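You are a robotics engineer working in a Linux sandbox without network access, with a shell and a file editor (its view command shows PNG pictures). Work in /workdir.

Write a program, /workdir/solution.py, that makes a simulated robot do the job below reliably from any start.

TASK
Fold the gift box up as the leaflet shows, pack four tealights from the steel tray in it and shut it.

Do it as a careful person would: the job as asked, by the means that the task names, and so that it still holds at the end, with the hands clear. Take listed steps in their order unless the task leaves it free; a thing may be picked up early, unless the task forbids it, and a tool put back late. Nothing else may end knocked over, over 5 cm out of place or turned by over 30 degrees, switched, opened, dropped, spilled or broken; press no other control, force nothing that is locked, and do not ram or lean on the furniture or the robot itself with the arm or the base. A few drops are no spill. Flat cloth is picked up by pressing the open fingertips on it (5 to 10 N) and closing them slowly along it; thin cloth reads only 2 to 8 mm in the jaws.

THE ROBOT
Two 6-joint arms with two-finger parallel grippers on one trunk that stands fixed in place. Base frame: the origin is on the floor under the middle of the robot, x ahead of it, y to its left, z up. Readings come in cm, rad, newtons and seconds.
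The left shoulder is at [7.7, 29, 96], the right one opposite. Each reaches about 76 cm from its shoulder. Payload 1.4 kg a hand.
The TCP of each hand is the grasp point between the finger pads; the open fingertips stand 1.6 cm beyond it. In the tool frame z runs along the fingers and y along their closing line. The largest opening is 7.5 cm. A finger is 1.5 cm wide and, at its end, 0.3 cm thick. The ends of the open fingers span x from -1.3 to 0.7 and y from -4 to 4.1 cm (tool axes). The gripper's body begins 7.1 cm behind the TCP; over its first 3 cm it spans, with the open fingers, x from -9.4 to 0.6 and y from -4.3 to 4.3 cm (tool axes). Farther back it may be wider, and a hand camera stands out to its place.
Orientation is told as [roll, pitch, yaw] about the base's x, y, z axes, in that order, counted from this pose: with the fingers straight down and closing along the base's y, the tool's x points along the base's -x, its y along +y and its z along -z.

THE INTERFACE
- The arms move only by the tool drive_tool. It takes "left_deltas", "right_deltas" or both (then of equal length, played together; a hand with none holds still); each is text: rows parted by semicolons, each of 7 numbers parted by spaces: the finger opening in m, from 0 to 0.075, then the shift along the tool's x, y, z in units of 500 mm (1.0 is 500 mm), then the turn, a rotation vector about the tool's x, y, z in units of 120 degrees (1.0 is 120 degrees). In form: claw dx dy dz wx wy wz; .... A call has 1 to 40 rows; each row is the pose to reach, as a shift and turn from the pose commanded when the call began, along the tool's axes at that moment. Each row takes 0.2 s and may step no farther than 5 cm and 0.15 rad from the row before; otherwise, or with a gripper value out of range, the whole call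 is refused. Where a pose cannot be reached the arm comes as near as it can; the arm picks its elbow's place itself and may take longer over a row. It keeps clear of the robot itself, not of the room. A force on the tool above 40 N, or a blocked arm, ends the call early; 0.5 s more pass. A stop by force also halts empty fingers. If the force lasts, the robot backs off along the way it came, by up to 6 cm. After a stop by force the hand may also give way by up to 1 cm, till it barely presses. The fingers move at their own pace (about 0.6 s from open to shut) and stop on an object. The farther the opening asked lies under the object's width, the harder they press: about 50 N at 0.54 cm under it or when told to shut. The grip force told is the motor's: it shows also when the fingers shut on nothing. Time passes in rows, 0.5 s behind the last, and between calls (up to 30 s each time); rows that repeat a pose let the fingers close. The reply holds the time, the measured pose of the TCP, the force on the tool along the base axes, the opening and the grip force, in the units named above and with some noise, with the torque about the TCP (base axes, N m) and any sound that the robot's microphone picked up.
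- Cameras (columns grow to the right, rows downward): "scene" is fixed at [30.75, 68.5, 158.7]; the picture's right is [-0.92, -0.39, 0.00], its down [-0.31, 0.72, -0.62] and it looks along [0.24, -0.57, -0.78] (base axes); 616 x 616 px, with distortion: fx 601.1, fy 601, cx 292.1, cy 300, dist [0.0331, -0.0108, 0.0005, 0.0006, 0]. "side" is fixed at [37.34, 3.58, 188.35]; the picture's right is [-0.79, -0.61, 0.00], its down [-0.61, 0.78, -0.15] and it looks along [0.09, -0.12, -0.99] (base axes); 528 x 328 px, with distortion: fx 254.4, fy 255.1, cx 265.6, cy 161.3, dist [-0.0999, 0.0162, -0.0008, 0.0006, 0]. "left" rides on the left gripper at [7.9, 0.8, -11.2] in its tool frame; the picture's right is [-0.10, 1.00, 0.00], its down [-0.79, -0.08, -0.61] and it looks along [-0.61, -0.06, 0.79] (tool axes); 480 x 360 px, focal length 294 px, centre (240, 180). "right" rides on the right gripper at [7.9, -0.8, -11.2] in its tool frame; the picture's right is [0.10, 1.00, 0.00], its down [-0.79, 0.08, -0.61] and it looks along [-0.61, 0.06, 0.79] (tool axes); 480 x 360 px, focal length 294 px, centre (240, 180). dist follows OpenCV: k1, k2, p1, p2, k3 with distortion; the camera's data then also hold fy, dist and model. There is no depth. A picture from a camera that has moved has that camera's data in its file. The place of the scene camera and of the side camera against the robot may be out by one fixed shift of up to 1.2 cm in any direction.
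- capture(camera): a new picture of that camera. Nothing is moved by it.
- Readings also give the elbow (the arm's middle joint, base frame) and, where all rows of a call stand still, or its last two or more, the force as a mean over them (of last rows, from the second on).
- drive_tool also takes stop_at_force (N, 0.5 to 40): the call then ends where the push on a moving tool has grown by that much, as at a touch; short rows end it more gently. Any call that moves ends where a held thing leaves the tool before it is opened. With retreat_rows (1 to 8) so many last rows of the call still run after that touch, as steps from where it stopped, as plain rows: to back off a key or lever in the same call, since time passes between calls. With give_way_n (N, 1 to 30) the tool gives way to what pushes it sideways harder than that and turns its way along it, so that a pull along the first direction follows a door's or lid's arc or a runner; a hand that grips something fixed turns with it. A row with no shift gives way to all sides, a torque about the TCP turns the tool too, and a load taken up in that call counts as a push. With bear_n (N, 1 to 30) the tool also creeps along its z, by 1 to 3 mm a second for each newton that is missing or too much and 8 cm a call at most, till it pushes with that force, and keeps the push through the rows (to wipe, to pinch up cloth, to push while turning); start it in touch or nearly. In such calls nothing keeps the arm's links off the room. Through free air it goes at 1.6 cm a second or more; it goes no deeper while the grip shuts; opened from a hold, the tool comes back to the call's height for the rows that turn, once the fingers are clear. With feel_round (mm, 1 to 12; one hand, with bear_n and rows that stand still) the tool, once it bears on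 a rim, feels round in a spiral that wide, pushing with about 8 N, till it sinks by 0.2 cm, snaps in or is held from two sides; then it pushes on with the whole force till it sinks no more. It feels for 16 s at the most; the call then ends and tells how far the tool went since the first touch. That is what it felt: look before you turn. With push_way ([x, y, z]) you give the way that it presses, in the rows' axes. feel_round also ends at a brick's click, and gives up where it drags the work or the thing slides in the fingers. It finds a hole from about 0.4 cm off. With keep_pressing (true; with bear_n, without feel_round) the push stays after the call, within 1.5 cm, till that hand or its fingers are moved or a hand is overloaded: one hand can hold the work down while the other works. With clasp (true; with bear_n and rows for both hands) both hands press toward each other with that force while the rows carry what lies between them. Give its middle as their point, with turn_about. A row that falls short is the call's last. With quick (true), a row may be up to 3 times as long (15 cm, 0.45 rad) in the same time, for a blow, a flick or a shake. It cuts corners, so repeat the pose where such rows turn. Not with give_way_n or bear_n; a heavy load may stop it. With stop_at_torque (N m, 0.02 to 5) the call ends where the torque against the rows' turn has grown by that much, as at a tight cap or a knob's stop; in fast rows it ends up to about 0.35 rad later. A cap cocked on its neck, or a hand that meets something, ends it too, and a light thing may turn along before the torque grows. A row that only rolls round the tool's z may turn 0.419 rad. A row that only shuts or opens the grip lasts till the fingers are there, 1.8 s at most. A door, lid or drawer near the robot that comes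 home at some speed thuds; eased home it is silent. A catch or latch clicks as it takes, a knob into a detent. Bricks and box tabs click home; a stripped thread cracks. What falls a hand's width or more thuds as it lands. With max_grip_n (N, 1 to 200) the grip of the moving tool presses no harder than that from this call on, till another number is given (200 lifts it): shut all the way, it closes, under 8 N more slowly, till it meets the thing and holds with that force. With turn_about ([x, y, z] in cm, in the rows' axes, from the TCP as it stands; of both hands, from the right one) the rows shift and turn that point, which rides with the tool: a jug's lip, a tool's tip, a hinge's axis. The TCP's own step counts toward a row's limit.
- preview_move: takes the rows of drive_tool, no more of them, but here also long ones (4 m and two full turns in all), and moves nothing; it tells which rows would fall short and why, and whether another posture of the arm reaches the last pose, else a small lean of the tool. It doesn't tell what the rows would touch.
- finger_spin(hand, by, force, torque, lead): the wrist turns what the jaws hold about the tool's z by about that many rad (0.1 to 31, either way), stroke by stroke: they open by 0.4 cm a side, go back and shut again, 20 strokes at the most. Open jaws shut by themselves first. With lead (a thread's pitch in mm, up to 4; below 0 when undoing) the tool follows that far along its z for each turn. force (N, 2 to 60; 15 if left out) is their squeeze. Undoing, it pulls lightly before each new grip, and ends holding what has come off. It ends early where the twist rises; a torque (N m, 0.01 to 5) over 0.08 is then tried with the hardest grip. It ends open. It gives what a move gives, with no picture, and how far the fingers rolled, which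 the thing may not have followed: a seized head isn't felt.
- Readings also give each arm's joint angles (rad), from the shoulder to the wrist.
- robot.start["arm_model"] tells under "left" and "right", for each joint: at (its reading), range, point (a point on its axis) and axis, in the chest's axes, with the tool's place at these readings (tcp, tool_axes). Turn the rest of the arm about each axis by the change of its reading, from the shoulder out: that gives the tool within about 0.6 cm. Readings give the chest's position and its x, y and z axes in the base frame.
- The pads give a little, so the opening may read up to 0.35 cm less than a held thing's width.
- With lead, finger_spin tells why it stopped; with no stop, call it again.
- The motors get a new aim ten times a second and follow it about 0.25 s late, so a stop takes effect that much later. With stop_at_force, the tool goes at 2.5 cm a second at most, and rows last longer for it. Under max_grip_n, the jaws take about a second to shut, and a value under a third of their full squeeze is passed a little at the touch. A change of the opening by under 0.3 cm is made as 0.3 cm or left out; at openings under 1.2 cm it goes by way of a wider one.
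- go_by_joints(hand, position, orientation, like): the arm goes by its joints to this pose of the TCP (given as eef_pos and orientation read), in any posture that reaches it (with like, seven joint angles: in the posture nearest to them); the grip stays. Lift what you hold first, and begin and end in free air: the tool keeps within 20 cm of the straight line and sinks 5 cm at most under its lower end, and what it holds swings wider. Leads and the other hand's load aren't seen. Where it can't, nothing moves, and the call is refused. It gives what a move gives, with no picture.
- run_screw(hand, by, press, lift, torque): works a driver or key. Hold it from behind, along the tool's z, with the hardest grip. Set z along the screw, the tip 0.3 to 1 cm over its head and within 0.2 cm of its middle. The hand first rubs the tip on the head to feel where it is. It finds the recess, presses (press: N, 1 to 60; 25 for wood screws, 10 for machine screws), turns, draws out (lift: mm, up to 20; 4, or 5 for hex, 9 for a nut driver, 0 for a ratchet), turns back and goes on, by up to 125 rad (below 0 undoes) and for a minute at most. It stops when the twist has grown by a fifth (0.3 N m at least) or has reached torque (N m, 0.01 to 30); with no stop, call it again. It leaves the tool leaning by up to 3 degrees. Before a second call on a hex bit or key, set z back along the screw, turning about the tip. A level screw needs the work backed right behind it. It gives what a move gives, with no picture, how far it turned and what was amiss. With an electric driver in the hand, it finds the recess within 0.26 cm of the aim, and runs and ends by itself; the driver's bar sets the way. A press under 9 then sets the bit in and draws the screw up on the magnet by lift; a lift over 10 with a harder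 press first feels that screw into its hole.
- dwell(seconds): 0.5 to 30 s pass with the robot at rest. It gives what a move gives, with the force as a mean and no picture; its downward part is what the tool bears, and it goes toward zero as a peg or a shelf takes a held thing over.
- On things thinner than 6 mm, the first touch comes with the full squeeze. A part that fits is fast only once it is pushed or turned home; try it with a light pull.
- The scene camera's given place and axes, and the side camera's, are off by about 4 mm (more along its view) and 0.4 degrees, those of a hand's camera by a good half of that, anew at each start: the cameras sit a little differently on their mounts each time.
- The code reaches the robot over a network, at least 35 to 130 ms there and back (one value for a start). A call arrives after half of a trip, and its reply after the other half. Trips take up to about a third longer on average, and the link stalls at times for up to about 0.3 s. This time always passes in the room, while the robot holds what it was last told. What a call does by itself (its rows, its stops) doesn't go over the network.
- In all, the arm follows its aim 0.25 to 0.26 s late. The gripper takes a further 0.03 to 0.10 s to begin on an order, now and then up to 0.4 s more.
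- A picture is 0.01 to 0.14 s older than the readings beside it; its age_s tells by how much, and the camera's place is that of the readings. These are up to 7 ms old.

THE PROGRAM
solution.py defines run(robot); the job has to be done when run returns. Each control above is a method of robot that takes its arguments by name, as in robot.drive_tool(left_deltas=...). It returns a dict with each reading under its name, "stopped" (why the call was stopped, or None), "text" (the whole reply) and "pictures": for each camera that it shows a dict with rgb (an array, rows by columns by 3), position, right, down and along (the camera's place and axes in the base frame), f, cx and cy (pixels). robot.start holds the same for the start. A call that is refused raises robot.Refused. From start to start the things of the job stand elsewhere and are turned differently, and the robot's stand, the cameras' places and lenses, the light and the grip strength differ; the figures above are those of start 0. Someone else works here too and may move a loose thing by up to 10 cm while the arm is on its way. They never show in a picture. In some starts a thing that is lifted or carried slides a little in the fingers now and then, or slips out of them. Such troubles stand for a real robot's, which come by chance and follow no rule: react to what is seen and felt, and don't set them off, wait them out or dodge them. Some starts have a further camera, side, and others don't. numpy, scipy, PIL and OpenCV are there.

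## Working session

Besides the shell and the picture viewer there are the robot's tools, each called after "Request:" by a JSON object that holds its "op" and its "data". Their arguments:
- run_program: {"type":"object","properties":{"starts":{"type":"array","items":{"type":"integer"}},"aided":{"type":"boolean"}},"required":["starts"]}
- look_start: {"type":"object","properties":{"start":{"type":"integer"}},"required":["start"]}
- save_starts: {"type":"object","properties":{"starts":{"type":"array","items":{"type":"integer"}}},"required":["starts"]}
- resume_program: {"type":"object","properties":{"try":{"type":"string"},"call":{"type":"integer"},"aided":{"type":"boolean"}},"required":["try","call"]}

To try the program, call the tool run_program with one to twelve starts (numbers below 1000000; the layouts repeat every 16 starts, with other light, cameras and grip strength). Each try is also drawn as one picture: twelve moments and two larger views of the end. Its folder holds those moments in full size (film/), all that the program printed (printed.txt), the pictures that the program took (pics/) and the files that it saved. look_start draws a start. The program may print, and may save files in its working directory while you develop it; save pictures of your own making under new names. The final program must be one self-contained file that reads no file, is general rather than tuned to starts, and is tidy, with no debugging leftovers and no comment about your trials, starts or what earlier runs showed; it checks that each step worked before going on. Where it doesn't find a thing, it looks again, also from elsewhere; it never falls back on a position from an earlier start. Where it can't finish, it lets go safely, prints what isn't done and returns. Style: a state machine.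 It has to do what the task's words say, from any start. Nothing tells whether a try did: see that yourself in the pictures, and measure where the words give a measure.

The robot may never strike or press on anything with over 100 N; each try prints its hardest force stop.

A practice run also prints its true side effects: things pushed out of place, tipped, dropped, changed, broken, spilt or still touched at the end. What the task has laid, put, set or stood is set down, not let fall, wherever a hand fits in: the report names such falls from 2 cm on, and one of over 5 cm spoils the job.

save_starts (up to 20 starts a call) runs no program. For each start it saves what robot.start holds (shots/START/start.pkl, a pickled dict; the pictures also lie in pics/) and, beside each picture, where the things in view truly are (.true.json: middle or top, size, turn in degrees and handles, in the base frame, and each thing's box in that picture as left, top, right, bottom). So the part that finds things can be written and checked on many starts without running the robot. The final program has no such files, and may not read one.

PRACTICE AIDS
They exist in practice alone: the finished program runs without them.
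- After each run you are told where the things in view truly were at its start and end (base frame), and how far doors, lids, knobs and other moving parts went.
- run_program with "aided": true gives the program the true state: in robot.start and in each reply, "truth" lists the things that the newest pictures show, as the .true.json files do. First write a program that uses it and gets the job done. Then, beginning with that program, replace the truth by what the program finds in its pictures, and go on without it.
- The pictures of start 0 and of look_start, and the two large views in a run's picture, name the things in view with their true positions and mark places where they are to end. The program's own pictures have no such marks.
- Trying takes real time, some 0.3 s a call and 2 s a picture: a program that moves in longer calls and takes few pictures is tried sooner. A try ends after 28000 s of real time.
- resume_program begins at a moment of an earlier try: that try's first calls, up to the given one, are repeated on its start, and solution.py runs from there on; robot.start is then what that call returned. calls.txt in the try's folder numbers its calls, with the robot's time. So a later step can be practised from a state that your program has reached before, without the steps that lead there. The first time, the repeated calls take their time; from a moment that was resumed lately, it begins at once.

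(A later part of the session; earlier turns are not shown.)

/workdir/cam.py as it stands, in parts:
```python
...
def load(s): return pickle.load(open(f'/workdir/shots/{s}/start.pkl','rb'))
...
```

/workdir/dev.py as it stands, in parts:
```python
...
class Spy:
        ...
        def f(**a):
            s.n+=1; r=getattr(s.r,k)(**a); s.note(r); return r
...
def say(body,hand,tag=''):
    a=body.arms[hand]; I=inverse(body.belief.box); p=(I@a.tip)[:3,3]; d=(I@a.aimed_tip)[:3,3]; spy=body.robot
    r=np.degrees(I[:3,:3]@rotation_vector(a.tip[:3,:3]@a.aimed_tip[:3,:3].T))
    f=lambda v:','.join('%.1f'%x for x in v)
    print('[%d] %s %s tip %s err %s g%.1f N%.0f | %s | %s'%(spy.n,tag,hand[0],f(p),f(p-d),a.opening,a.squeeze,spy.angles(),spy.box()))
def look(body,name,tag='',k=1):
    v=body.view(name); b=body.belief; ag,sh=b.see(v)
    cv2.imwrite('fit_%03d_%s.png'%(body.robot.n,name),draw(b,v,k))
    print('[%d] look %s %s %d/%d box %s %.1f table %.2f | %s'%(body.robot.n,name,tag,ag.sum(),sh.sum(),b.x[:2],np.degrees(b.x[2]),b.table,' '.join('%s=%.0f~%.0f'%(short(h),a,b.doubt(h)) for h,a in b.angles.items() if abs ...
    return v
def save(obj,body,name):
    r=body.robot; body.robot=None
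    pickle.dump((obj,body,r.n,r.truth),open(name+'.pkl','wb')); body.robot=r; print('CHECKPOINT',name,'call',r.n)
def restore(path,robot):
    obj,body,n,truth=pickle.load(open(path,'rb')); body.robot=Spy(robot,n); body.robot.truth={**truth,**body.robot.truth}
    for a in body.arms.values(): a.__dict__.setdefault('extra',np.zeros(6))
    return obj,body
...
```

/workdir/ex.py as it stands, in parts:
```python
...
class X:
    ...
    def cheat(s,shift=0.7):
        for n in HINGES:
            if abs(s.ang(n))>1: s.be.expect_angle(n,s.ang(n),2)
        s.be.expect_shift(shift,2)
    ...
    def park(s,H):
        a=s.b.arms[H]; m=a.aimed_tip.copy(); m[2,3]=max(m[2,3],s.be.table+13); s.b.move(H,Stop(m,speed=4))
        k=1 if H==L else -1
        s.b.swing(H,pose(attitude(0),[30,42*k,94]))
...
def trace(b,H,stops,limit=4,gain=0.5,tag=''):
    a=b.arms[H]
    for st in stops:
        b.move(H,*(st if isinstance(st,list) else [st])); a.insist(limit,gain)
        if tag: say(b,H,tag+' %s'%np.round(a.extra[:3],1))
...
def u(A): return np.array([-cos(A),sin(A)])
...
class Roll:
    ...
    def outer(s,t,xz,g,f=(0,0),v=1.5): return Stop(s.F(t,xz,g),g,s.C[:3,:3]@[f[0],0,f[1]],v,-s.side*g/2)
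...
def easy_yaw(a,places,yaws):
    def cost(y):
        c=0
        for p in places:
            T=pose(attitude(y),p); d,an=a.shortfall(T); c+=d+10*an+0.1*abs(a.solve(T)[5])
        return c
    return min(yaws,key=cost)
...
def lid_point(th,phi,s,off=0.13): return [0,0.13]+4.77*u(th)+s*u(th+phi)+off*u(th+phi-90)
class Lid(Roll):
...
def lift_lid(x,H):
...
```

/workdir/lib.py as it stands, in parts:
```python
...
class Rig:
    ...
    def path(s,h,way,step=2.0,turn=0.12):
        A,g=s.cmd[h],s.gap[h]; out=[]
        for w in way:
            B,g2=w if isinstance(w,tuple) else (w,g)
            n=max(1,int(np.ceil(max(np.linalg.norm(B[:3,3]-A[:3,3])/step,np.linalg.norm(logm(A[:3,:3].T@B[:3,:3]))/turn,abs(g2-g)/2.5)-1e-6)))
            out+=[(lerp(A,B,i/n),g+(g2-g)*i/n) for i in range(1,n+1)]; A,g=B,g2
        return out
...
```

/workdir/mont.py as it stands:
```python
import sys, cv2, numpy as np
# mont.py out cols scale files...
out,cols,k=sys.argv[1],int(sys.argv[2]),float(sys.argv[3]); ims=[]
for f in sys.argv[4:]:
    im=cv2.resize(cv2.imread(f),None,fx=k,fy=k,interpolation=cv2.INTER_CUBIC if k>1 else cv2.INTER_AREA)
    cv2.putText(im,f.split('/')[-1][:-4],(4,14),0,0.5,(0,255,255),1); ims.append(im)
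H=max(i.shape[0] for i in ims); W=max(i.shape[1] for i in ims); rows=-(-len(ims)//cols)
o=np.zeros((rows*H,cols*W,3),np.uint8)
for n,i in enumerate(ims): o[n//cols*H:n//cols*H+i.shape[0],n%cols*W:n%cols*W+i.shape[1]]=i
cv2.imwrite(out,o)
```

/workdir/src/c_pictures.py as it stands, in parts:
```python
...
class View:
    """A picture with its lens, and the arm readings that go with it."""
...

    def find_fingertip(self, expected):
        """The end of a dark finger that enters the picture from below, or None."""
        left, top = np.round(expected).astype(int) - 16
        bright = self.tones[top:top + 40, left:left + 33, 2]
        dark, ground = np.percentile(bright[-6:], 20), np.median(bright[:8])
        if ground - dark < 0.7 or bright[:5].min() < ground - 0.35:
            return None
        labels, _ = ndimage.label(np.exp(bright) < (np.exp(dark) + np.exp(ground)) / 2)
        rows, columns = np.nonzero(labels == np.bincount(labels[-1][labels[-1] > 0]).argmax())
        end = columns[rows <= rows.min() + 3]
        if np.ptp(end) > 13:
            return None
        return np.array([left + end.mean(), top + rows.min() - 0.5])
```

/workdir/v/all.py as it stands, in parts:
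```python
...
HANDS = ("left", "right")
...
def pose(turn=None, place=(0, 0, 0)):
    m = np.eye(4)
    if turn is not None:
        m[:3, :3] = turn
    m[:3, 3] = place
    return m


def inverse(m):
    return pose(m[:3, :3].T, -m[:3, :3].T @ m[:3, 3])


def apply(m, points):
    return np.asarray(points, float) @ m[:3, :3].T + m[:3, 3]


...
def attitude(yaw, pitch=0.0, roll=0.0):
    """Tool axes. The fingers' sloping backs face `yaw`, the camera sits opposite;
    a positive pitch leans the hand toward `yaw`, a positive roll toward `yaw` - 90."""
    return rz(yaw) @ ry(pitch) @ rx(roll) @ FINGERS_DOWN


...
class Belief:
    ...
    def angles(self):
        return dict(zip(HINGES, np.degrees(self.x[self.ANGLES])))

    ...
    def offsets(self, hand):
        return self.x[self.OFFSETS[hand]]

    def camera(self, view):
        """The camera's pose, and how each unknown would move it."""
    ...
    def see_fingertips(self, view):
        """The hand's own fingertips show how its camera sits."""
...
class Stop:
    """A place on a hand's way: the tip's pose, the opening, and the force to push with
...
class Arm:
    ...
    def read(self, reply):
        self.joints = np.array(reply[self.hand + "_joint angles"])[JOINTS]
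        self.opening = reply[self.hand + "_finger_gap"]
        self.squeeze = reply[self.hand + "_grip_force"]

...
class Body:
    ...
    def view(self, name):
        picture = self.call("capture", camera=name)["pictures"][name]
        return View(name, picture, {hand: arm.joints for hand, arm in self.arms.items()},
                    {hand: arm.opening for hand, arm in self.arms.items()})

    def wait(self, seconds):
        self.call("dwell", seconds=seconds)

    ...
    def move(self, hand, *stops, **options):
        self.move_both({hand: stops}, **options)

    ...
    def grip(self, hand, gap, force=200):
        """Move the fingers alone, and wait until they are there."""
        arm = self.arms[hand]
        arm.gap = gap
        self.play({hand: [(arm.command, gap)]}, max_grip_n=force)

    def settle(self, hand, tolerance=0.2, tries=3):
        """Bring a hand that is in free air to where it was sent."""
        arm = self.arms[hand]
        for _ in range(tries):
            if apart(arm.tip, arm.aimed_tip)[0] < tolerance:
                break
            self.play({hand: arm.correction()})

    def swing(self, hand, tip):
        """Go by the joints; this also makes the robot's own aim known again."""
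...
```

View /workdir/v/m.png

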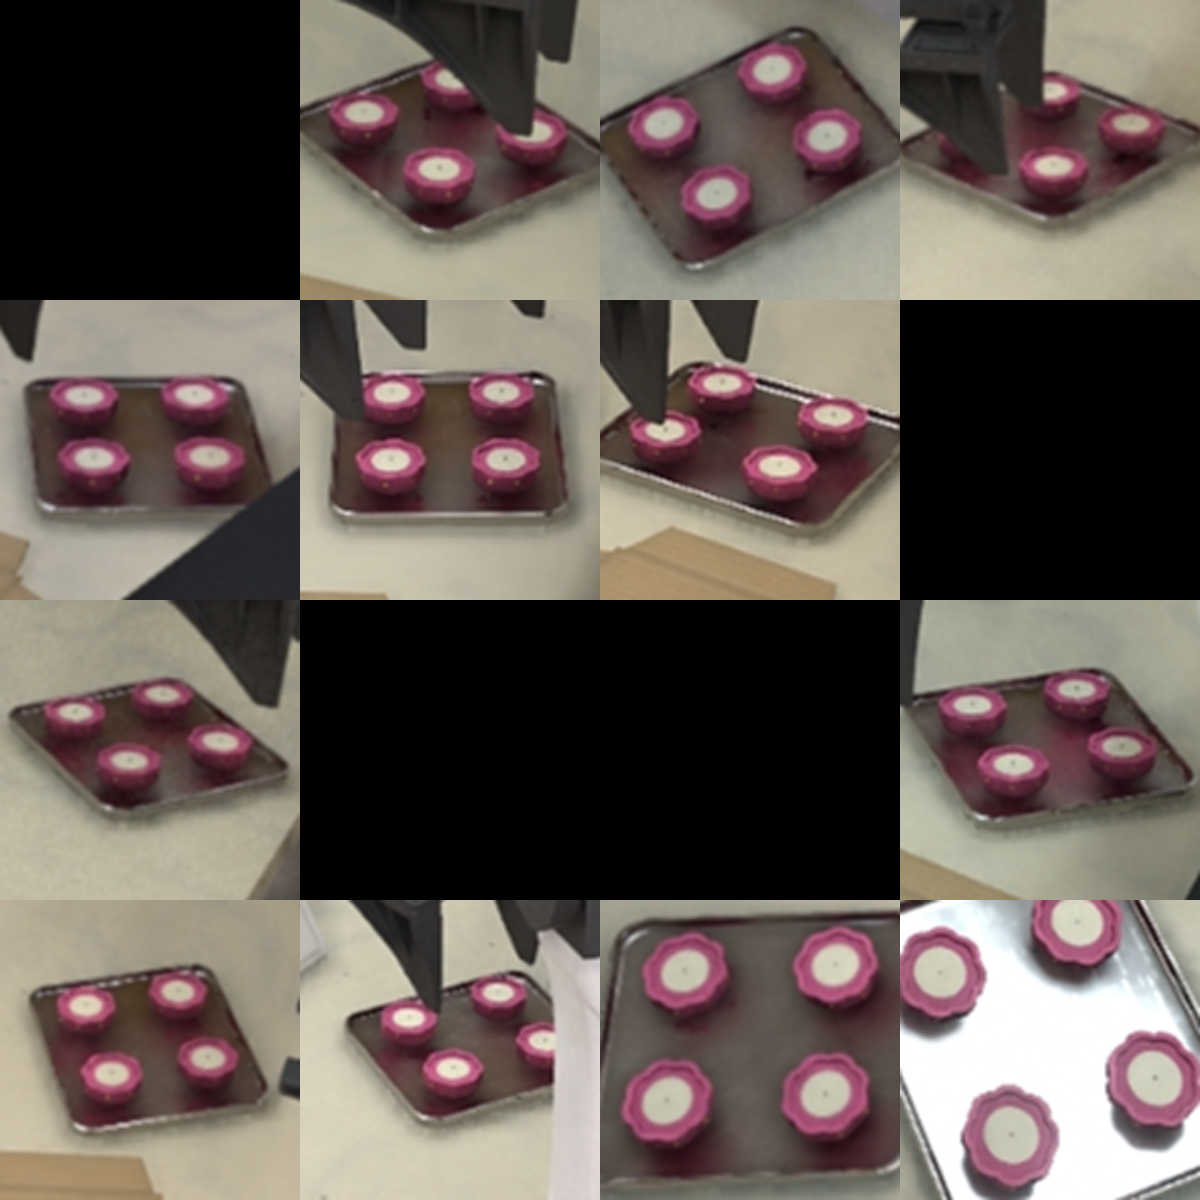

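```bash
cd /workdir; python3 - <<'E'
s=open('src/c_pictures.py').read()
s=s.replace('''    def find_fingertip(self, expected):''','''    def on_level(self, camera, pixels, height):
        """Where the pixels' rays meet a level plane."""
        rays = self.rays(camera, pixels)
        return camera[:3, 3] + rays * (height - camera[2, 3]) / np.minimum(rays[..., 2:], -0.05)

    def find_tealights(self, camera, height):
        """The middles of pale discs of wax in pink rings, the wax lying at that height."""
        warm, red, _ = np.moveaxis(self.tones, -1, 0)
        pink = (red > 0.4) & (red > warm + 0.03)
        labels, count = ndimage.label(ndimage.binary_fill_holes(pink) & ~pink)
        middles = []
        for i, window in enumerate(ndimage.find_objects(labels)):
            rows, columns = np.nonzero(labels[window] == i + 1)
            if len(rows) < 6:
                continue
            pixels = np.c_[columns + window[1].start, rows + window[0].start]
            points = self.on_level(camera, pixels, height)
            radii = 2 * np.sqrt(np.maximum(np.linalg.eigvalsh(np.cov(points[:, :2].T)), 0))
            if radii[0] > 0.65 * radii[1] and 0.8 < radii.mean() < 2.0:
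                middles.append(points.mean(0))
        return middles

    def find_fingertip(self, expected):''')
open('src/c_pictures.py','w').write(s)
E
cat > t2.py <<'E'
from dev import *
import json
for s in range(16):
    st=pickle.load(open(f'shots/{s}/start.pkl','rb'))
    for cam,p in st['pictures'].items():
        v=View(cam,p,{},{}); T=[t for t in json.load(open(f'shots/{s}/pics/000_{cam}.true.json'))['things'] if t['name']=='tealight']
        F=v.find_tealights(v.told,76.1)
        e=[min([np.linalg.norm(f[:2]-t['centre'][:2]) for t in T] or [99]) for f in F]
        if T or F: print(s,cam,len(T),np.round(e,1),end=' | ')
    print()
E
python3 t2.py
```

```text
0 scene 4 [1.1 1.1] | 0 right 4 [2.2 2.5] | 0 left 4 [3.5 3.9 4.9] | 0 side 4 [] | 
1 scene 4 [1.2 1. ] | 1 right 4 [3.  3.4 4.3] | 1 left 4 [3.5 4.6] | 1 side 4 [0.7 0.6 0.6 0.6] | 
2 scene 4 [1.  1.1 1.  1. ] | 2 right 4 [0.7 0.5 1.2 1.1] | 2 left 4 [1.2 1.6] | 2 side 4 [0.4] | 
3 scene 4 [0.  0.1] | 3 right 4 [0.9 1.3 1. ] | 3 left 4 [] | 3 side 4 [1.  1.  0.9 1. ] | 
4 scene 4 [1.3 1.3 1.2 1.2] | 4 right 4 [2.4 2.3 2.6] | 4 left 4 [1.7 2.3] | 4 side 4 [0.6 0.6 0.6] | 
5 scene 4 [2.5 2.5 2.3 2.3] | 5 right 4 [0.2 0.5 0.7] | 5 left 4 [3.8] | 5 side 4 [1.9 1.9 1.9] | 
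6 scene 4 [0.6 0.4 0.4] | 6 right 4 [3.4 4.5] | 6 left 4 [1.3 1.6 1.8] | 6 side 4 [0.7 0.6 0.7 0.6] | 
7 scene 4 [0.9 1.  0.9 0.9] | 7 right 4 [2.6] | 7 left 4 [] | 7 side 4 [0.6 0.6 0.7 0.6] | 
8 scene 4 [0.5 0.4 0.4] | 8 right 4 [0.5 0.7 1. ] | 8 left 4 [2.7 3.5] | 8 side 4 [0.5 0.5] | 
9 scene 4 [1.3 1.3 1.3 1.3] | 9 right 4 [] | 9 left 4 [3.  3.8] | 9 side 4 [0.8 0.8 0.8] | 
10 scene 4 [2.1] | 10 right 4 [2.4] | 10 left 4 [2.6] | 10 side 4 [0.9 1. ] | 
11 scene 4 [2.9 2.8 2.6 2.6] | 11 right 4 [0.4 0.4] | 11 left 4 [] | 11 side 4 [0.4 0.5] | 
12 scene 4 [1.4 1.4 1.3 1.3] | 12 right 4 [1.7 2.1 2.7] | 12 left 4 [3.9 5.1] | 12 side 4 [0.7 0.6 0.6 0.6] | 
13 scene 4 [0.5 0.5 0.4] | 13 right 4 [0.6 1.1] | 13 left 4 [1.3 2. ] | 13 side 4 [] | 
14 scene 4 [0.3 0.3 0.1 0.3] | 14 right 4 [1.  1.3] | 14 left 4 [2.6 7.3] | 14 side 4 [1.1 1.1 1.1 1.1] | 
15 scene 4 [0.8 0.7 0.8] | 15 right 4 [1.3 1.7] | 15 left 4 [3.  3.3 3.9] | 15 side 4 [1.] | 
```

```bash
cd /workdir; cat >> ex.py <<'E'
def pack(x,H):
    b=x.b; be=b.belief; a=b.arms[H]; t=x.spy.truth['steel tray']['centre']; z=be.table
    def lights(v,h=2.1): return v.find_tealights(be.camera(v)[0],be.table+h)
    b.swing(H,pose(attitude(0),[t[0]+2,t[1],z+16])); b.grip(H,7.5); v=b.view(H); be.see_fingertips(v); todo=lights(v); print('lights',np.round(todo,1),[l['centre'] for l in x.spy.lights])
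    for p,(X,Y) in zip(todo,((3.1,-2.7),(-3.1,-2.7),(3.1,3.5),(-3.1,3.5))):
        b.move(H,Stop(pose(attitude(0),[p[0],p[1],z+8]),7,speed=4)); v=b.view(H); p=min(lights(v),key=lambda q:np.linalg.norm(q-p))
        P=lambda h,g=7,v=2.5: Stop(pose(attitude(0),[p[0],p[1],z+h]),g,speed=v)
        b.move(H,P(3.2),P(1.0,v=1.2)); b.settle(H); b.grip(H,0,12); say(b,H,'took %s'%np.round(p,1))
        place=apply(be.box,[X,Y,0]); byaw=np.degrees(be.x[2]); yaw=easy_yaw(a,[place+[0,0,1]],[byaw+np.degrees(np.arctan2(Y,X))+d for d in (0,180)])
        b.move(H,P(8.5,0),Stop(pose(attitude(yaw),place+[0,0,8.5]),0,speed=4)); x.cheat(0.3); v=look(b,H)
        held=v.find_tealights(be.camera(v)[0],a.tip[2,3]+1.1); off=min([q-a.tip[:3,3] for q in held],key=np.linalg.norm) if held else None; print('held',off,a.opening)
        off=np.zeros(3) if off is None or np.linalg.norm(off[:2])>1.5 else off*[1,1,0]
        Q=lambda h,g=0,v=2.5: Stop(pose(attitude(yaw),apply(be.box,[X,Y,h])-off),g,speed=v)
        b.move(H,Q(3.3)); b.settle(H); b.move(H,Q(0.7,v=1)); say(b,H,'set'); b.grip(H,6.2); b.move(H,Q(9,6.2))
    b.view(H); I=inverse(pose(rz(x.spy.truth['gift box']['yaw']),x.spy.truth['gift box']['centre'])); print(np.round([apply(I,l['centre']) for l in x.spy.lights],1))
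def front_stop(x,O,z=3.0):
    b=x.b; f=Roll(b,O)
    b.swing(O,f.F(35,(-3,10))); b.move(O,Stop(b.arms[O].aimed_tip,0),max_grip_n=200); b.move(O,Stop(f.F(35,(-2,z))),Stop(f.F(35,(-0.6,z)),speed=1)); say(b,O,'stop')
def shut_lid(x,H,O):
    b=x.b; a=b.arms[H]; r=Lid(b,H); b.swing(H,r.F(10,(-19,15))); b.grip(H,7.5); x.cheat(0.3); look(b,H); r=Lid(b,H)
    th,ph=x.be.angles['back'],x.be.angles['lid']; e=lid_point(th,ph,16.3); print('lid end',e,th,ph); assert e[1]>0.9
    b.move(H,r.outer(50,(e[0]-3.5,9),7.5,v=3),r.outer(50,(e[0]-2.5,max(0.5,e[1]-2.5)),7.5),r.outer(50,(e[0]+2,max(0.5,e[1]-2.5)),7.5)); say(b,H,'under')
    for way in (((22,4,50,14.3),(40,10,50,14.3)),((55,16,50,14.3),(66,26,48,14.3)),((72,38,45,14.3),(74,50,42,14))):
        b.move(H,*[r.outer(t,lid_point(th,ph,s),7.5,0.5*u(th+ph+90),2) for th,ph,t,s in way]); say(b,H,'up'); b.view('scene')
    for th,ph,t,s in ((75,60,40,14),(75,69,35,13.6),(75,78,30,13.2),(75,86,25,12.8),(76,93,22,12.5),(81,94,20,12.5)):
        trace(b,H,[r.outer(t,lid_point(th,ph,s),7.5,1.0*u(th+ph+90),1.5)],tag='%d %d'%(th,ph)); b.view('scene')
    a.extra[:]=0
    b.move(H,r.outer(20,lid_point(88,92,12.5),7.5,(1,-4),1)); say(b,H,'down'); b.view('scene')
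    b.move(H,r.outer(20,lid_point(92,88,12.5),7.5,(3,-10),1)); say(b,H,'press'); b.wait(3); b.view('scene')
    save(None,b,'pressed')
    b.move(H,r.outer(20,lid_point(90,90,12.5),7.5),r.outer(20,lid_point(90,90,12.5)+[0,9],7.5)); b.view(H); b.wait(3); say(b,H,'rest'); print(b.heard)
E
cat > solution.py <<'E'
import sys; sys.path.insert(0,'/workdir')
from ex import *
def run(robot):
    _,b=restore('/workdir/runs/044_start4/flap.pkl',robot); x=X(b); be=b.belief
    b.robot.only=('back','lid','w+','w-','flap')
    lift_lid(x,R)
    f=Roll(b,L); b.move(L,Stop(f.F(0,(0.33,1.5)))); b.grip(L,3); b.move(L,Stop(f.F(0,(0.33,10)))); x.park(L)
    pack(x,R); front_stop(x,L); save(None,b,'packed')
    shut_lid(x,R,L); b.view('scene')
E
```

```text
(no output)
```

Request:
{"op": "resume_program", "data": {"try": "044_start4", "call": 595, "aided": true}}

```text
start 4: the program ran to its end; ended at 1147 s after 100 calls; force stops 0; side effects: gift tray was pushed out of place; picture: runs/048_start4/film.png
truly, at the start (base frame, cm): gift box middle [36.0, 14.0, 74.1], turned -172.0 degrees; tealight middle [29.7, -34.6, 75.4], turned 81.0 degrees; gift box inside top [36.0, 13.8, 74.3], turned -172.0 degrees; tealight middle [41.8, -36.0, 75.4], turned 61.0 degrees; tealight middle [35.9, -29.2, 75.4], turned 101.0 degrees; tealight middle [35.6, -41.4, 75.4], turned 41.0 degrees; steel tray middle [35.7, -35.3, 74.6], turned -139.0 degrees; gift box right lid wing middle [29.5, -9.1, 74.1], turned to 0.0 degrees (shut 90.0, open 0.0); gift box right back ear middle [27.1, 1.6, 74.1], turned to 0.0 degrees (shut 90.0, open 0.0); gift box lid middle [39.0, -7.5, 74.1], turned to 0.0 degrees (shut 90.0, open 0.0); gift box back wall middle [37.5, 3.0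, 74.1], turned to -0.0 degrees (shut 90.0, open 0.0); gift box right side middle [25.5, 12.5, 74.1], turned to 0.0 degrees (shut 90.0, open 0.0); gift box lid flap middle [40.4, -17.5, 74.1], turned to 0.0 degrees (shut 90.0, open 0.0); gift box left lid wing middle [48.5, -6.5, 74.1], turned to 0.0 degrees (shut 90.0, open 0.0); gift box left back ear middle [47.9, 4.5, 74.1], turned to 0.0 degrees (shut 90.0, open 0.0); gift box right front ear middle [24.0, 23.6, 74.1], turned to -0.0 degrees (shut 90.0, open 0.0)
truly, at the end (base frame, cm): gift box middle [38.4, -6.4, 74.1], turned -178.0 degrees; tealight middle [34.7, -4.4, 75.3], turned 102.0 degrees; gift box inside top [38.4, -6.6, 74.3], turned -178.0 degrees; tealight middle [40.9, -4.1, 75.3], turned 90.0 degrees; tealight middle [34.7, -0.9, 76.4], turned 107.0 degrees; tealight middle [30.2, -46.0, 75.4], turned 85.0 degrees; gift box front wall middle [38.1, 2.3, 76.6], turned to 89.4 degrees (shut 90.0, open 0.0); gift box wall top middle [38.1, 1.9, 79.0], turned to 89.8 degrees (shut 90.0, open 0.0); gift box inner wall middle [38.1, 1.5, 76.6], turned to 89.3 degrees (shut 90.0, open 0.0); gift box left side middle [46.6, -6.1, 76.6], turned to 89.2 degrees (shut 90.0, open 0.0); gift box right side middle [30.3, -6.7, 76.6], turned to 89.2 degrees (shut 90.0, open 0.0); gift box right back ear middle [33.3, -14.9, 76.6], turned to 89.9 degrees (shut 90.0, open 0.0); gift box left back ear middle [44.2, -14.6, 76.6], turned to 87.6 degrees (shut 90.0, open 0.0); gift box back wall middle [38.8, -17.5, 74.5], turned to 7.6 degrees (shut 90.0, open 0.0); leaflet middle [68.5, -1.0, 87.3], turned -84.0 degrees; gift box lid middle [39.2, -27.9, 75.7], turned to -0.9 degrees (shut 90.0, open 0.0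)
truly, parts that move: gift box right lid wing turns from 90 (shut) to 0 (open) degrees: 0 at the start, 0 to 78.8 on the way, 78.7 at the end; gift box right back ear turns from 90 (shut) to 0 (open) degrees: 0 at the start, 0 to 90.2 on the way, 89.9 at the end; gift box lid turns from 90 (shut) to 0 (open) degrees: 0 at the start, -2.9 to 14.7 on the way, -0.9 at the end; gift box back wall turns from 90 (shut) to 0 (open) degrees: -0 at the start, -0 to 7.7 on the way, 7.6 at the end; gift box right side turns from 90 (shut) to 0 (open) degrees: 0 at the start, 0 to 89.2 on the way, 89.2 at the end; gift box lid flap turns from 90 (shut) to 0 (open) degrees: 0 at the start, 0 to 150.5 on the way, 150.5 at the end; gift box left lid wing turns from 90 (shut) to 0 (open) degrees: 0 at the start, 0 to 86.1 on the way, 82.2 at the end; gift box left back ear turns from 90 (shut) to 0 (open) degrees: 0 at the start, 0 to 87.9 on the way, 87.6 at the end
```

```bash
cd /workdir; D=$(ls -d runs/*|tail -1); echo $D; cut -c1-330 $D/log.txt | sed 's/| front=.*//'
```

```text
runs/048_start4
yaw -90
[597] look right  67/98 box [40.46  2.95] -178.8 table 73.97 
[601] gripped r tip -0.4,29.6,1.9 err -0.4,-0.1,0.1 g0.2 N20 | w-=86 flap=90 w+=79 | 39.7 2.4 180
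[602] lifted r tip 0.1,21.5,16.7 err 0.1,0.9,-0.7 g0.3 N21 | w-=86 lid=15 flap=85 w+=79 | 39.4 2.7 178
[605] let go r tip -0.1,26.0,12.9 err -0.1,0.1,-0.5 g5.0 N0 | w-=86 flap=92 w+=79 | 39.6 2.6 179
[607] look right  106/124 box [40.49  3.26] -179.0 table 73.97 
lights [[ 37.6 -39.5  76.1]
 [ 38.6 -51.7  76.1]
 [ 44.2 -45.7  76.1]] [[30.2, -46.0, 75.4], [42.3, -46.6, 75.4], [35.9, -40.2, 75.4], [36.5, -52.4, 75.4]]
[622] took [ 37.8 -39.5  76.1] r tip 3.5,42.8,0.9 err 0.1,0.1,-0.1 g4.8 N14 | back=7 w-=86 lid=-2 flap=92 w+=79 | 39.4 2.7 180
[624] look right  131/280 box [40.8   3.01] -179.0 table 73.97 
held [-0.11 -0.29  1.1 ] 4.76
[628] set r tip 3.3,-2.9,1.1 err 0.3,0.1,0.4 g4.8 N14 | back=7 w-=86? lid=-2 flap=92? w+=79 | 39.4 2.7 180
[635] took [ 38.6 -51.5  76.1] r tip 3.1,54.4,0.9 err -0.1,-0.1,-0.1 g4.8 N9 | back=7? w-=86 lid=-2 flap=92 w+=79 | 39.4 2.7 180
[637] look right  1/89 box [40.73  3.01] -179.5 table 73.97 
held [0.51 0.5  1.1 ] 4.79
[642] set r tip -3.2,-2.6,1.2 err -0.7,-0.5,0.5 g4.8 N11 | back=7 w-=86? lid=-2 flap=92? w+=79? | 39.4 2.7 180
[651] took [ 45.2 -46.   76.1] r tip -3.9,49.1,0.9 err 0.2,-0.0,-0.1 g4.8 N15 | back=6 w-=86 lid=-3 flap=73 w+=79 | 38.4 -6.7 -178
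[653] look right  11/130 box [40.06  3.01] -179.1 table 73.97 
held [-0.59 -0.49  1.1 ] 4.76
[658] set r tip 3.0,3.3,4.6 err 0.5,0.3,3.9 g4.8 N15 | back=6 w-=86? lid=-3 flap=73? w+=79? | 38.4 -6.6 -178
[[ 3.7 -2.1  1.2]
 [-2.6 -2.2  1.2]
 [ 3.6 -5.5  2.3]
 [ 9.6 39.3  1.3]]
[664] stop l tip -0.0,-9.5,2.8 err -0.0,-0.2,-0.2 g0.0 N45 | back=8 w-=86? lid=-2 flap=73? w+=79? | 38.4 -6.4 -178
CHECKPOINT packed call 664
[667] look right  20/104 box [39.64  2.57] -178.7 table 73.98 
lid end [-20.97   2.18] 7.44430314520923 -1.9542466196661592
[668] under r tip 0.3,25.3,4.0 err 0.3,0.1,0.6 g7.5 N0 | back=4 w-=84 flap=150 w+=79 | 38.4 -6.4 -178
[669] up r tip 0.1,19.0,17.1 err 0.1,-0.2,0.1 g7.5 N0 | back=8 w-=82 flap=150? w+=79 | 38.4 -6.4 -178
[671] up r tip 0.2,7.5,21.1 err 0.2,-0.2,-0.5 g7.5 N0 | back=8 w-=82? flap=150? w+=79 | 38.4 -6.4 -178
[673] up r tip 0.3,-0.9,18.7 err 0.3,-0.3,-0.2 g7.5 N0 | back=8 w-=82? flap=150? w+=79? | 38.4 -6.4 -178
[675] 75 60 [ 0.2 -0.6  0.5] r tip 0.3,-3.0,16.9 err 0.3,-0.3,-0.2 g7.5 N0 | back=8 w-=82? flap=150? w+=79? | 38.4 -6.4 -178
[677] 75 69 [ 0.3 -0.8  0.8] r tip 0.2,-4.1,14.8 err 0.2,0.0,-0.2 g7.5 N0 | back=8 w-=82? flap=150? w+=79? | 38.4 -6.4 -178
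[679] 75 78 [ 0.4 -0.6  0.8] r tip 0.2,-4.9,12.6 err 0.2,0.2,-0.1 g7.5 N0 | back=8 w-=82? flap=150? w+=79? | 38.4 -6.4 -178
[681] 75 86 [ 0.4 -0.5  0.8] r tip -0.1,-5.5,10.6 err -0.1,0.1,-0.0 g7.5 N0 | back=8 w-=82? flap=150? w+=79? | 38.4 -6.4 -178
[683] 76 93 [ 0.3 -0.2  0.7] r tip -0.1,-5.6,8.6 err -0.1,0.3,-0.1 g7.5 N0 | back=8 w-=82? flap=150? w+=79? | 38.4 -6.4 -178
[685] 81 94 [0.2 0.  0.7] r tip -0.1,-6.3,7.3 err -0.1,0.2,-0.1 g7.5 N0 | back=8 w-=82? flap=150? w+=79? | 38.4 -6.4 -178
[687] down r tip 0.2,-7.3,5.2 err 0.2,-0.1,-1.1 g7.5 N0 | back=8 w-=82? flap=150? w+=79? | 38.4 -6.4 -178
[689] press r tip 1.1,-7.3,3.5 err 1.1,0.2,-2.8 g7.5 N0 | back=8 w-=82? flap=150? w+=79? | 38.4 -6.4 -178
CHECKPOINT pressed call 691
[694] rest r tip 0.4,-7.4,13.8 err 0.4,-0.0,-1.5 g7.5 N0 | back=8 w-=82? flap=150? w+=79? | 38.4 -6.4 -178
```

```bash
cd /workdir; D=runs/048_start4; ls $D | tr '\n' ' '; sed -n 636,652p $D/calls.txt | tr '\n' ';'; python3 mont.py v/m.png 3 0.9 $D/fit_624_right.png $D/fit_637_right.png $D/fit_653_right.png $(ls $D/pics/*right.png | sed -n '3p;4p;6p')
```

```text
calls.txt film film.png fit_597_right.png fit_607_right.png fit_624_right.png fit_637_right.png fit_653_right.png fit_667_right.png log.txt packed.pkl pics pressed.pkl printed.txt solution.py 636 1079.0 s drive_tool;637 1079.1 s capture;638 1080.7 s drive_tool;639 1081.5 s drive_tool;640 1082.3 s drive_tool;641 1083.2 s drive_tool;642 1085.6 s drive_tool;643 1086.6 s drive_tool;644 1088.1 s drive_tool;645 1091.8 s drive_tool;646 1092.0 s capture;647 1093.4 s drive_tool;648 1094.2 s drive_tool;649 1095.3 s drive_tool;650 1096.1 s drive_tool;651 1098.5 s drive_tool;652 1102.2 s drive_tool;
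```

View /workdir/v/m.png

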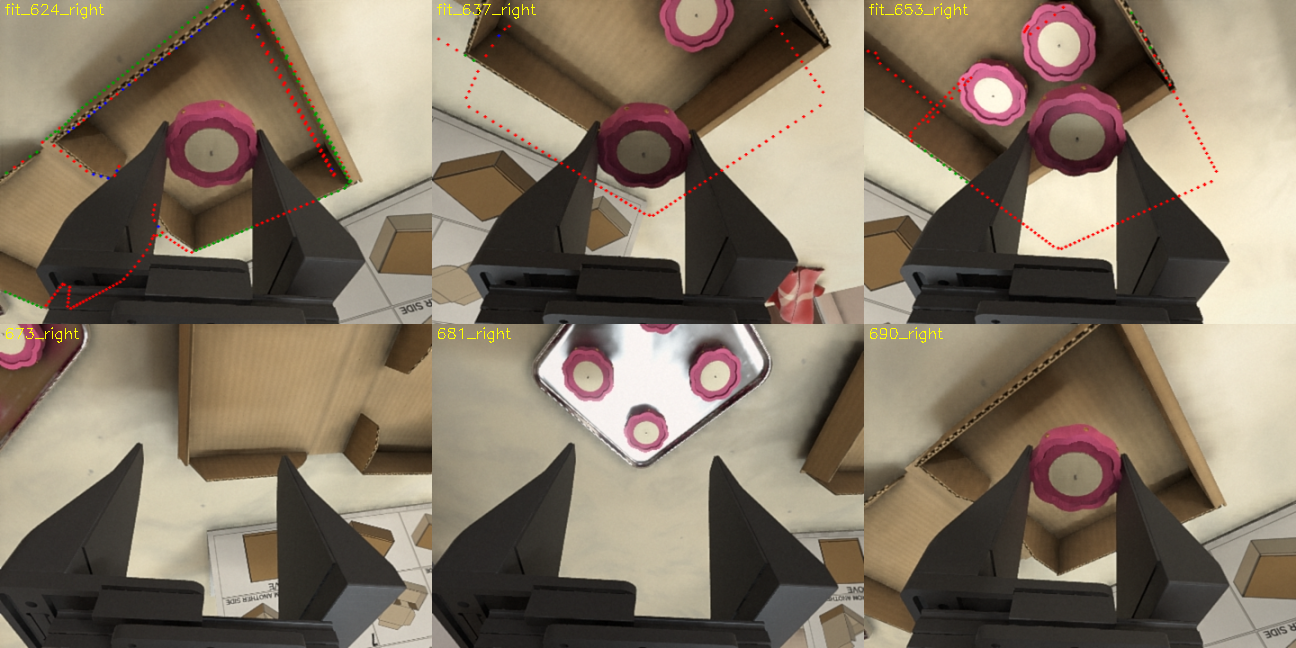

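```bash
cd /workdir; D=runs/048_start4; ls $D/pics | grep png | tr '\n' ' '; cat $D/pics/703_right.json; cat > t2.py <<'E'
from dev import *
import json
for f in ['044_start4/flap','048_start4/packed','033_start4/carried','041_start4/rolled','008_start4/pre']:
    _,b,n,tr=pickle.load(open('runs/%s.pkl'%f,'rb')); be=b.belief; sd=np.sqrt(np.diag(be.cov))
    print(f)
    for h in HANDS: print(' ',h,np.degrees(be.offsets(h)),np.degrees(sd[be.OFFSETS[h]]),be.x[be.MOUNTS[h]][:3],np.degrees(be.x[be.MOUNTS[h]][3:]))
E
python3 t2.py; ls an*.py; head -c 600 an3.py; echo; head -c 600 an4.py
```

```text
661_right.png 663_right.png 673_right.png 681_right.png 683_right.png 690_right.png 698_right.png 704_right.png 713_right.png 720_right.png 728_right.png 734_right.png 737_scene.png 739_scene.png 741_scene.png 743_scene.png 745_scene.png 747_scene.png 749_scene.png 751_scene.png 753_scene.png 755_scene.png 758_scene.png 760_right.png 762_scene.png 044_start4/flap
  left [-0.88 -0.24  0.66 -2.82  0.56 -2.11] [0.32 0.36 0.6  0.38 0.19 0.35] [-0.04 -0.2  -0.09] [-0.07  0.15 -0.31]
  right [ 0.79 -0.74  0.96 -5.71 -1.2  -0.96] [0.25 0.47 0.77 0.46 0.22 0.48] [0.27 0.05 0.3 ] [-0.   -0.16 -0.22]
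048_start4/packed
  left [-0.97 -0.24  0.64 -2.79  0.58 -2.15] [0.31 0.36 0.6  0.38 0.19 0.34] [-0.03 -0.2  -0.09] [-0.07  0.14 -0.31]
  right [ 0.81 -0.45  0.6  -5.6  -1.27 -0.89] [0.25 0.41 0.69 0.43 0.2  0.42] [0.28 0.07 0.27] [-0.02 -0.18 -0.24]
033_start4/carried
  left [ 0.33 -0.18  0.54 -2.65  0.63 -1.27] [0.6  0.4  0.68 0.43 0.24 0.56] [-0.04 -0.21 -0.1 ] [-0.12  0.18 -0.3 ]
  right [0. 0. 0. 0. 0. 0.] [1.  2.  2.5 3.5 2.  2.5] [0. 0. 0.] [0. 0. 0.]
041_start4/rolled
  left [-0.19 -0.31  0.7  -2.8   0.51 -1.79] [0.45 0.36 0.6  0.38 0.19 0.37] [-0.04 -0.19 -0.09] [-0.02  0.17 -0.3 ]
  right [ 0.72 -0.65  0.57 -4.76 -0.77 -0.95] [0.66 0.95 1.47 1.33 1.   0.95] [ 0.   -0.06 -0.06] [-0.03  0.04  0.01]
008_start4/pre
  left [ 0.87  0.24 -0.17 -2.44  0.67 -0.6 ] [0.68 0.79 1.31 0.68 0.39 0.68] [-0.1  -0.29 -0.2 ] [-0.05 -0.03 -0.42]
  right [0. 0. 0. 0. 0. 0.] [1.  2.  2.5 3.5 2.  2.5] [0. 0. 0.] [0. 0. 0.]
an1.py
an2.py
an3.py
an4.py
an5.py
an6.py
from lib import *
import pickle
np.set_printoptions(linewidth=200,suppress=True,precision=2)
out=pickle.load(open('v/cal.pkl','rb'))
for run in ('006_start4','006_start10'):
  arm=pickle.load(open(f'runs/{run}/log.pkl','rb'))['arm']
  for h in ('left','right'):
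    k=Kin(arm[h]); D=[o for o in out if o[0]==run and o[1]==h]
    for mode in ('off','off+cam','off+cam+back','off+cam+grav','off+cam+grav+back'):
        A=[];b=[];W=[]
        for _,_,q,x,sd,M,cmd in D:
            Jm=k.jac(q); R=M[:3,:3]; c=R@[7.9,0,-11.2]; qc,_=k.ik(cmd,q)
            S=np.array([[0,-c[2],c[1]],[c[2],0,-c[0]],[-c[1
from lib import *; from cam import *; from vis import rays
from scipy import ndimage
np.set_printoptions(linewidth=200,suppress=True,precision=2)
ims=[]
for h in ('left','right'):
  U=[];mounts=[]
  for s in range(16):
    d=load(s); p=d['pictures'][h]; M=T(from_rpy(d[h+'_orientation']),d[h+'_eef_pos'])
    C=inv(M)@T(np.c_[p['right'],p['down'],p['along']],p['position']); mounts.append(C)
    g=cv2.GaussianBlur(p['rgb'].astype(np.float32).max(-1),(0,0),0.7)
    tips=[]
    for x0 in (160,316):
        w=g[110:190,x0-25:x0+25]; lo=np.percentile(w,12); hi=np.percentile(w,75)
        lab,n=ndimagcat: runs/048_start4/pics/703_right.json: No such file or directory
```

```bash
cd /workdir; cat an3.py; python3 an3.py; cat runs/048_start4/pics/704_right.json
```

```text
from lib import *
import pickle
np.set_printoptions(linewidth=200,suppress=True,precision=2)
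out=pickle.load(open('v/cal.pkl','rb'))
for run in ('006_start4','006_start10'):
  arm=pickle.load(open(f'runs/{run}/log.pkl','rb'))['arm']
  for h in ('left','right'):
    k=Kin(arm[h]); D=[o for o in out if o[0]==run and o[1]==h]
    for mode in ('off','off+cam','off+cam+back','off+cam+grav','off+cam+grav+back'):
        A=[];b=[];W=[]
        for _,_,q,x,sd,M,cmd in D:
            Jm=k.jac(q); R=M[:3,:3]; c=R@[7.9,0,-11.2]; qc,_=k.ik(cmd,q)
            S=np.array([[0,-c[2],c[1]],[c[2],0,-c[0]],[-c[1],c[0],0]])
            cols=[Jm]; pr=[0.06]*6
            if 'cam' in mode: cols.append(np.block([[R,S@R],[0*R,R]])); pr+=[0.2]*3+[0.005]*3
            if 'back' in mode: cols.append(Jm*np.clip((qc-q)/0.005,-1,1)); pr+=[0.01]*6
            if 'grav' in mode:
                _,P,Wv=k.chain(q); ms=[(P[2]/2+P[1]/2,1.4,2),(P[2]/2+P[3]/2,1.0,3),(P[4],0.5,4),(P[5],0.4,5),(P[5]+R[:,2]*6,0.8,6)]
                tau=np.array([sum(m*9.8*np.cross((p-P[j])/100,[0,0,-1])@Wv[j] for p,m,n in ms if j<n) for j in range(6)])
                cols.append((Jm*tau)[:,1:5]); pr+=[0.005,0.005,0.02,0.02]
            A.append(np.hstack(cols)); b.append(x); W.append(1/np.hypot(sd,[.03]*3+[.001]*3))
        A=np.vstack(A); b=np.concatenate(b); W=np.concatenate(W); pr=np.array(pr)
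        c=np.linalg.solve((A*W[:,None]).T@(A*W[:,None])+np.diag(pr**-2.),(A*W[:,None]).T@(b*W)); r=(b-A@c).reshape(-1,6)
        print(run[4:],h,mode,'res',r[:,:3].std(0),np.degrees(r[:,3:].std(0)),'chi %.2f'%np.std((b-A@c)*W),'off',np.degrees(c[:6]),c[6:9],np.degrees(c[9:]))
start4 left off res [0.13 0.17 0.16] [0.37 0.42 0.27] chi 1.11 off [ 0.68 -1.54  2.7  -3.36  0.59 -1.28] [] []
start4 left off+cam res [0.15 0.15 0.15] [0.36 0.41 0.27] chi 1.06 off [ 0.68 -1.32  2.77 -3.63  0.62 -1.28] [ 0.07 -0.   -0.19] [ 0.04 -0.02  0.01]
start4 left off+cam+back res [0.15 0.16 0.14] [0.34 0.39 0.21] chi 0.96 off [ 0.75 -1.27  2.64 -3.57  0.58 -1.21] [ 0.08  0.02 -0.17] [-0.03 -0.08 -0.   -0.13 -0.04 -0.11 -0.23 -0.01  0.01]
start4 left off+cam+grav res [0.15 0.17 0.12] [0.34 0.39 0.27] chi 0.96 off [ 0.72 -2.58  2.07 -3.39  0.61 -1.23] [ 0.07  0.01 -0.04] [ 0.01 -0.02  0.    0.12  0.1   0.47 -0.04]
start4 left off+cam+grav+back res [0.15 0.16 0.12] [0.34 0.39 0.22] chi 0.91 off [ 0.74 -2.39  2.28 -3.49  0.59 -1.22] [ 0.07  0.01 -0.11] [-0.05 -0.03  0.   -0.11 -0.07 -0.08 -0.13 -0.05  0.    0.11  0.07  0.24 -0.15]
start4 right off res [0.37 0.28 0.25] [0.6  0.69 0.47] chi 1.86 off [ 1.93 -2.43  4.25 -6.8  -0.8   1.25] [] []
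start4 right off+cam res [0.22 0.27 0.28] [0.54 0.58 0.46] chi 1.65 off [ 1.72 -3.04  4.73 -6.79 -0.56  1.05] [-0.34  0.02  0.27] [-0.34 -0.19 -0.01]
start4 right off+cam+back res [0.22 0.26 0.28] [0.51 0.64 0.46] chi 1.60 off [ 1.74 -2.96  4.79 -6.84 -0.49  1.03] [-0.34  0.05  0.21] [-0.29 -0.27 -0.02 -0.07 -0.12 -0.22 -0.2   0.09 -0.08]
start4 right off+cam+grav res [0.23 0.28 0.18] [0.49 0.56 0.46] chi 1.53 off [ 1.75 -5.31  4.19 -6.58 -0.44  1.1 ] [-0.36  0.06  0.56] [-0.43 -0.28 -0.02  0.2   0.05  0.77 -0.01]
start4 right off+cam+grav+back res [0.23 0.26 0.18] [0.53 0.59 0.45] chi 1.49 off [ 1.71 -5.37  4.06 -6.63 -0.41  1.03] [-0.39  0.08  0.46] [-0.41 -0.31 -0.03 -0.05 -0.15 -0.23 -0.18  0.13 -0.07  0.21  0.11  0.52  0.34]
start10 left off res [0.16 0.21 0.26] [0.31 0.24 0.26] chi 1.71 off [ 0.53 -2.15  2.44 -2.32 -0.27 -1.  ] [] []
start10 left off+cam res [0.09 0.11 0.18] [0.3  0.16 0.26] chi 1.31 off [ 0.19 -1.25  2.33 -3.15 -0.46 -1.31] [ 0.27 -0.03 -0.5 ] [-0.19 -0.1   0.03]
start10 left off+cam+back res [0.09 0.11 0.17] [0.27 0.15 0.19] chi 1.08 off [ 0.3  -1.22  2.36 -3.16 -0.42 -1.29] [ 0.32 -0.03 -0.51] [-0.18 -0.14  0.02 -0.21 -0.04 -0.18 -0.14 -0.14 -0.06]
start10 left off+cam+grav res [0.09 0.11 0.11] [0.26 0.23 0.26] chi 1.10 off [ 0.22 -3.03  3.88 -2.9  -0.44 -1.28] [ 0.26 -0.05 -0.24] [-0.2  -0.06  0.03  0.17 -0.32  0.72  0.31]
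start10 left off+cam+grav+back res [0.08 0.11 0.09] [0.22 0.23 0.18] chi 0.89 off [ 0.32 -2.95  3.66 -2.99 -0.42 -1.27] [ 0.3  -0.04 -0.32] [-0.18 -0.09  0.03 -0.2  -0.15 -0.08 -0.06 -0.14 -0.06  0.18 -0.27  0.58  0.06]
start10 right off res [0.17 0.15 0.15] [0.17 0.24 0.29] chi 1.67 off [ 0.33  1.11 -0.73  0.54  1.22 -4.06] [] []
start10 right off+cam res [0.18 0.16 0.15] [0.16 0.23 0.3 ] chi 1.63 off [ 0.31  1.   -0.55  0.5   1.09 -4.05] [-0.08  0.02  0.02] [ 0.13 -0.06 -0.03]
start10 right off+cam+back res [0.14 0.09 0.15] [0.1  0.23 0.25] chi 1.22 off [ 0.32  1.45 -0.83  0.43  1.13 -4.01] [-0.    0.06 -0.19] [ 0.05 -0.17 -0.05 -0.24 -0.1   0.   -0.04  0.02 -0.14]
start10 right off+cam+grav res [0.13 0.14 0.16] [0.18 0.27 0.31] chi 1.34 off [ 0.36  1.36 -0.85  0.25  1.13 -3.98] [-0.05 -0.03  0.12] [ 0.14 -0.09 -0.02 -0.04  0.02  0.68 -0.27]
start10 right off+cam+grav+back res [0.1  0.08 0.14] [0.17 0.23 0.24] chi 0.99 off [ 0.35  1.81 -2.22  0.38  1.16 -3.97] [ 0.    0.03 -0.04] [ 0.05 -0.22 -0.04 -0.24  0.02  0.12  0.07 -0.07 -0.13 -0.05  0.22  0.46 -0.13]
{"position": [33.88, -3.28, 95.94], "right": [-0.6671, 0.744, -0.0401], "down": [0.5986, 0.5672, 0.5655], "along": [0.4436, 0.3532, -0.8237], "f": 294.1, "cx": 240.0, "cy": 180.0, "age_s": 0.023}
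```

```bash
cd /workdir; D=runs/048_start4; cat $D/pics/690_right.json; echo; cat $D/pics/720_right.json; echo; python3 mont.py v/m.png 3 1 $D/pics/{690,698,704,713,720,728}_right.png; grep -c . $D/calls.txt; sed -n 620,637p $D/calls.txt | tr '\n' ';'
```

```text
{"position": [30.36, 9.55, 95.22], "right": [0.5755, 0.8118, -0.099], "down": [0.6835, -0.411, 0.6033], "along": [0.449, -0.4148, -0.7914], "f": 294.1, "cx": 240.0, "cy": 180.0, "age_s": 0.022}
{"position": [32.18, -8.01, 96.4], "right": [-0.7996, 0.6005, 0.0083], "down": [0.5113, 0.6734, 0.5339], "along": [0.315, 0.4312, -0.8455], "f": 294.1, "cx": 240.0, "cy": 180.0, "age_s": 0.025}
695
620 1052.7 s drive_tool;621 1053.5 s drive_tool;622 1055.8 s drive_tool;623 1059.4 s drive_tool;624 1059.5 s capture;625 1060.9 s drive_tool;626 1061.7 s drive_tool;627 1062.5 s drive_tool;628 1063.8 s drive_tool;629 1064.8 s drive_tool;630 1066.4 s drive_tool;631 1070.1 s drive_tool;632 1070.2 s capture;633 1071.7 s drive_tool;634 1072.5 s drive_tool;635 1074.7 s drive_tool;636 1079.0 s drive_tool;637 1079.1 s capture;
```

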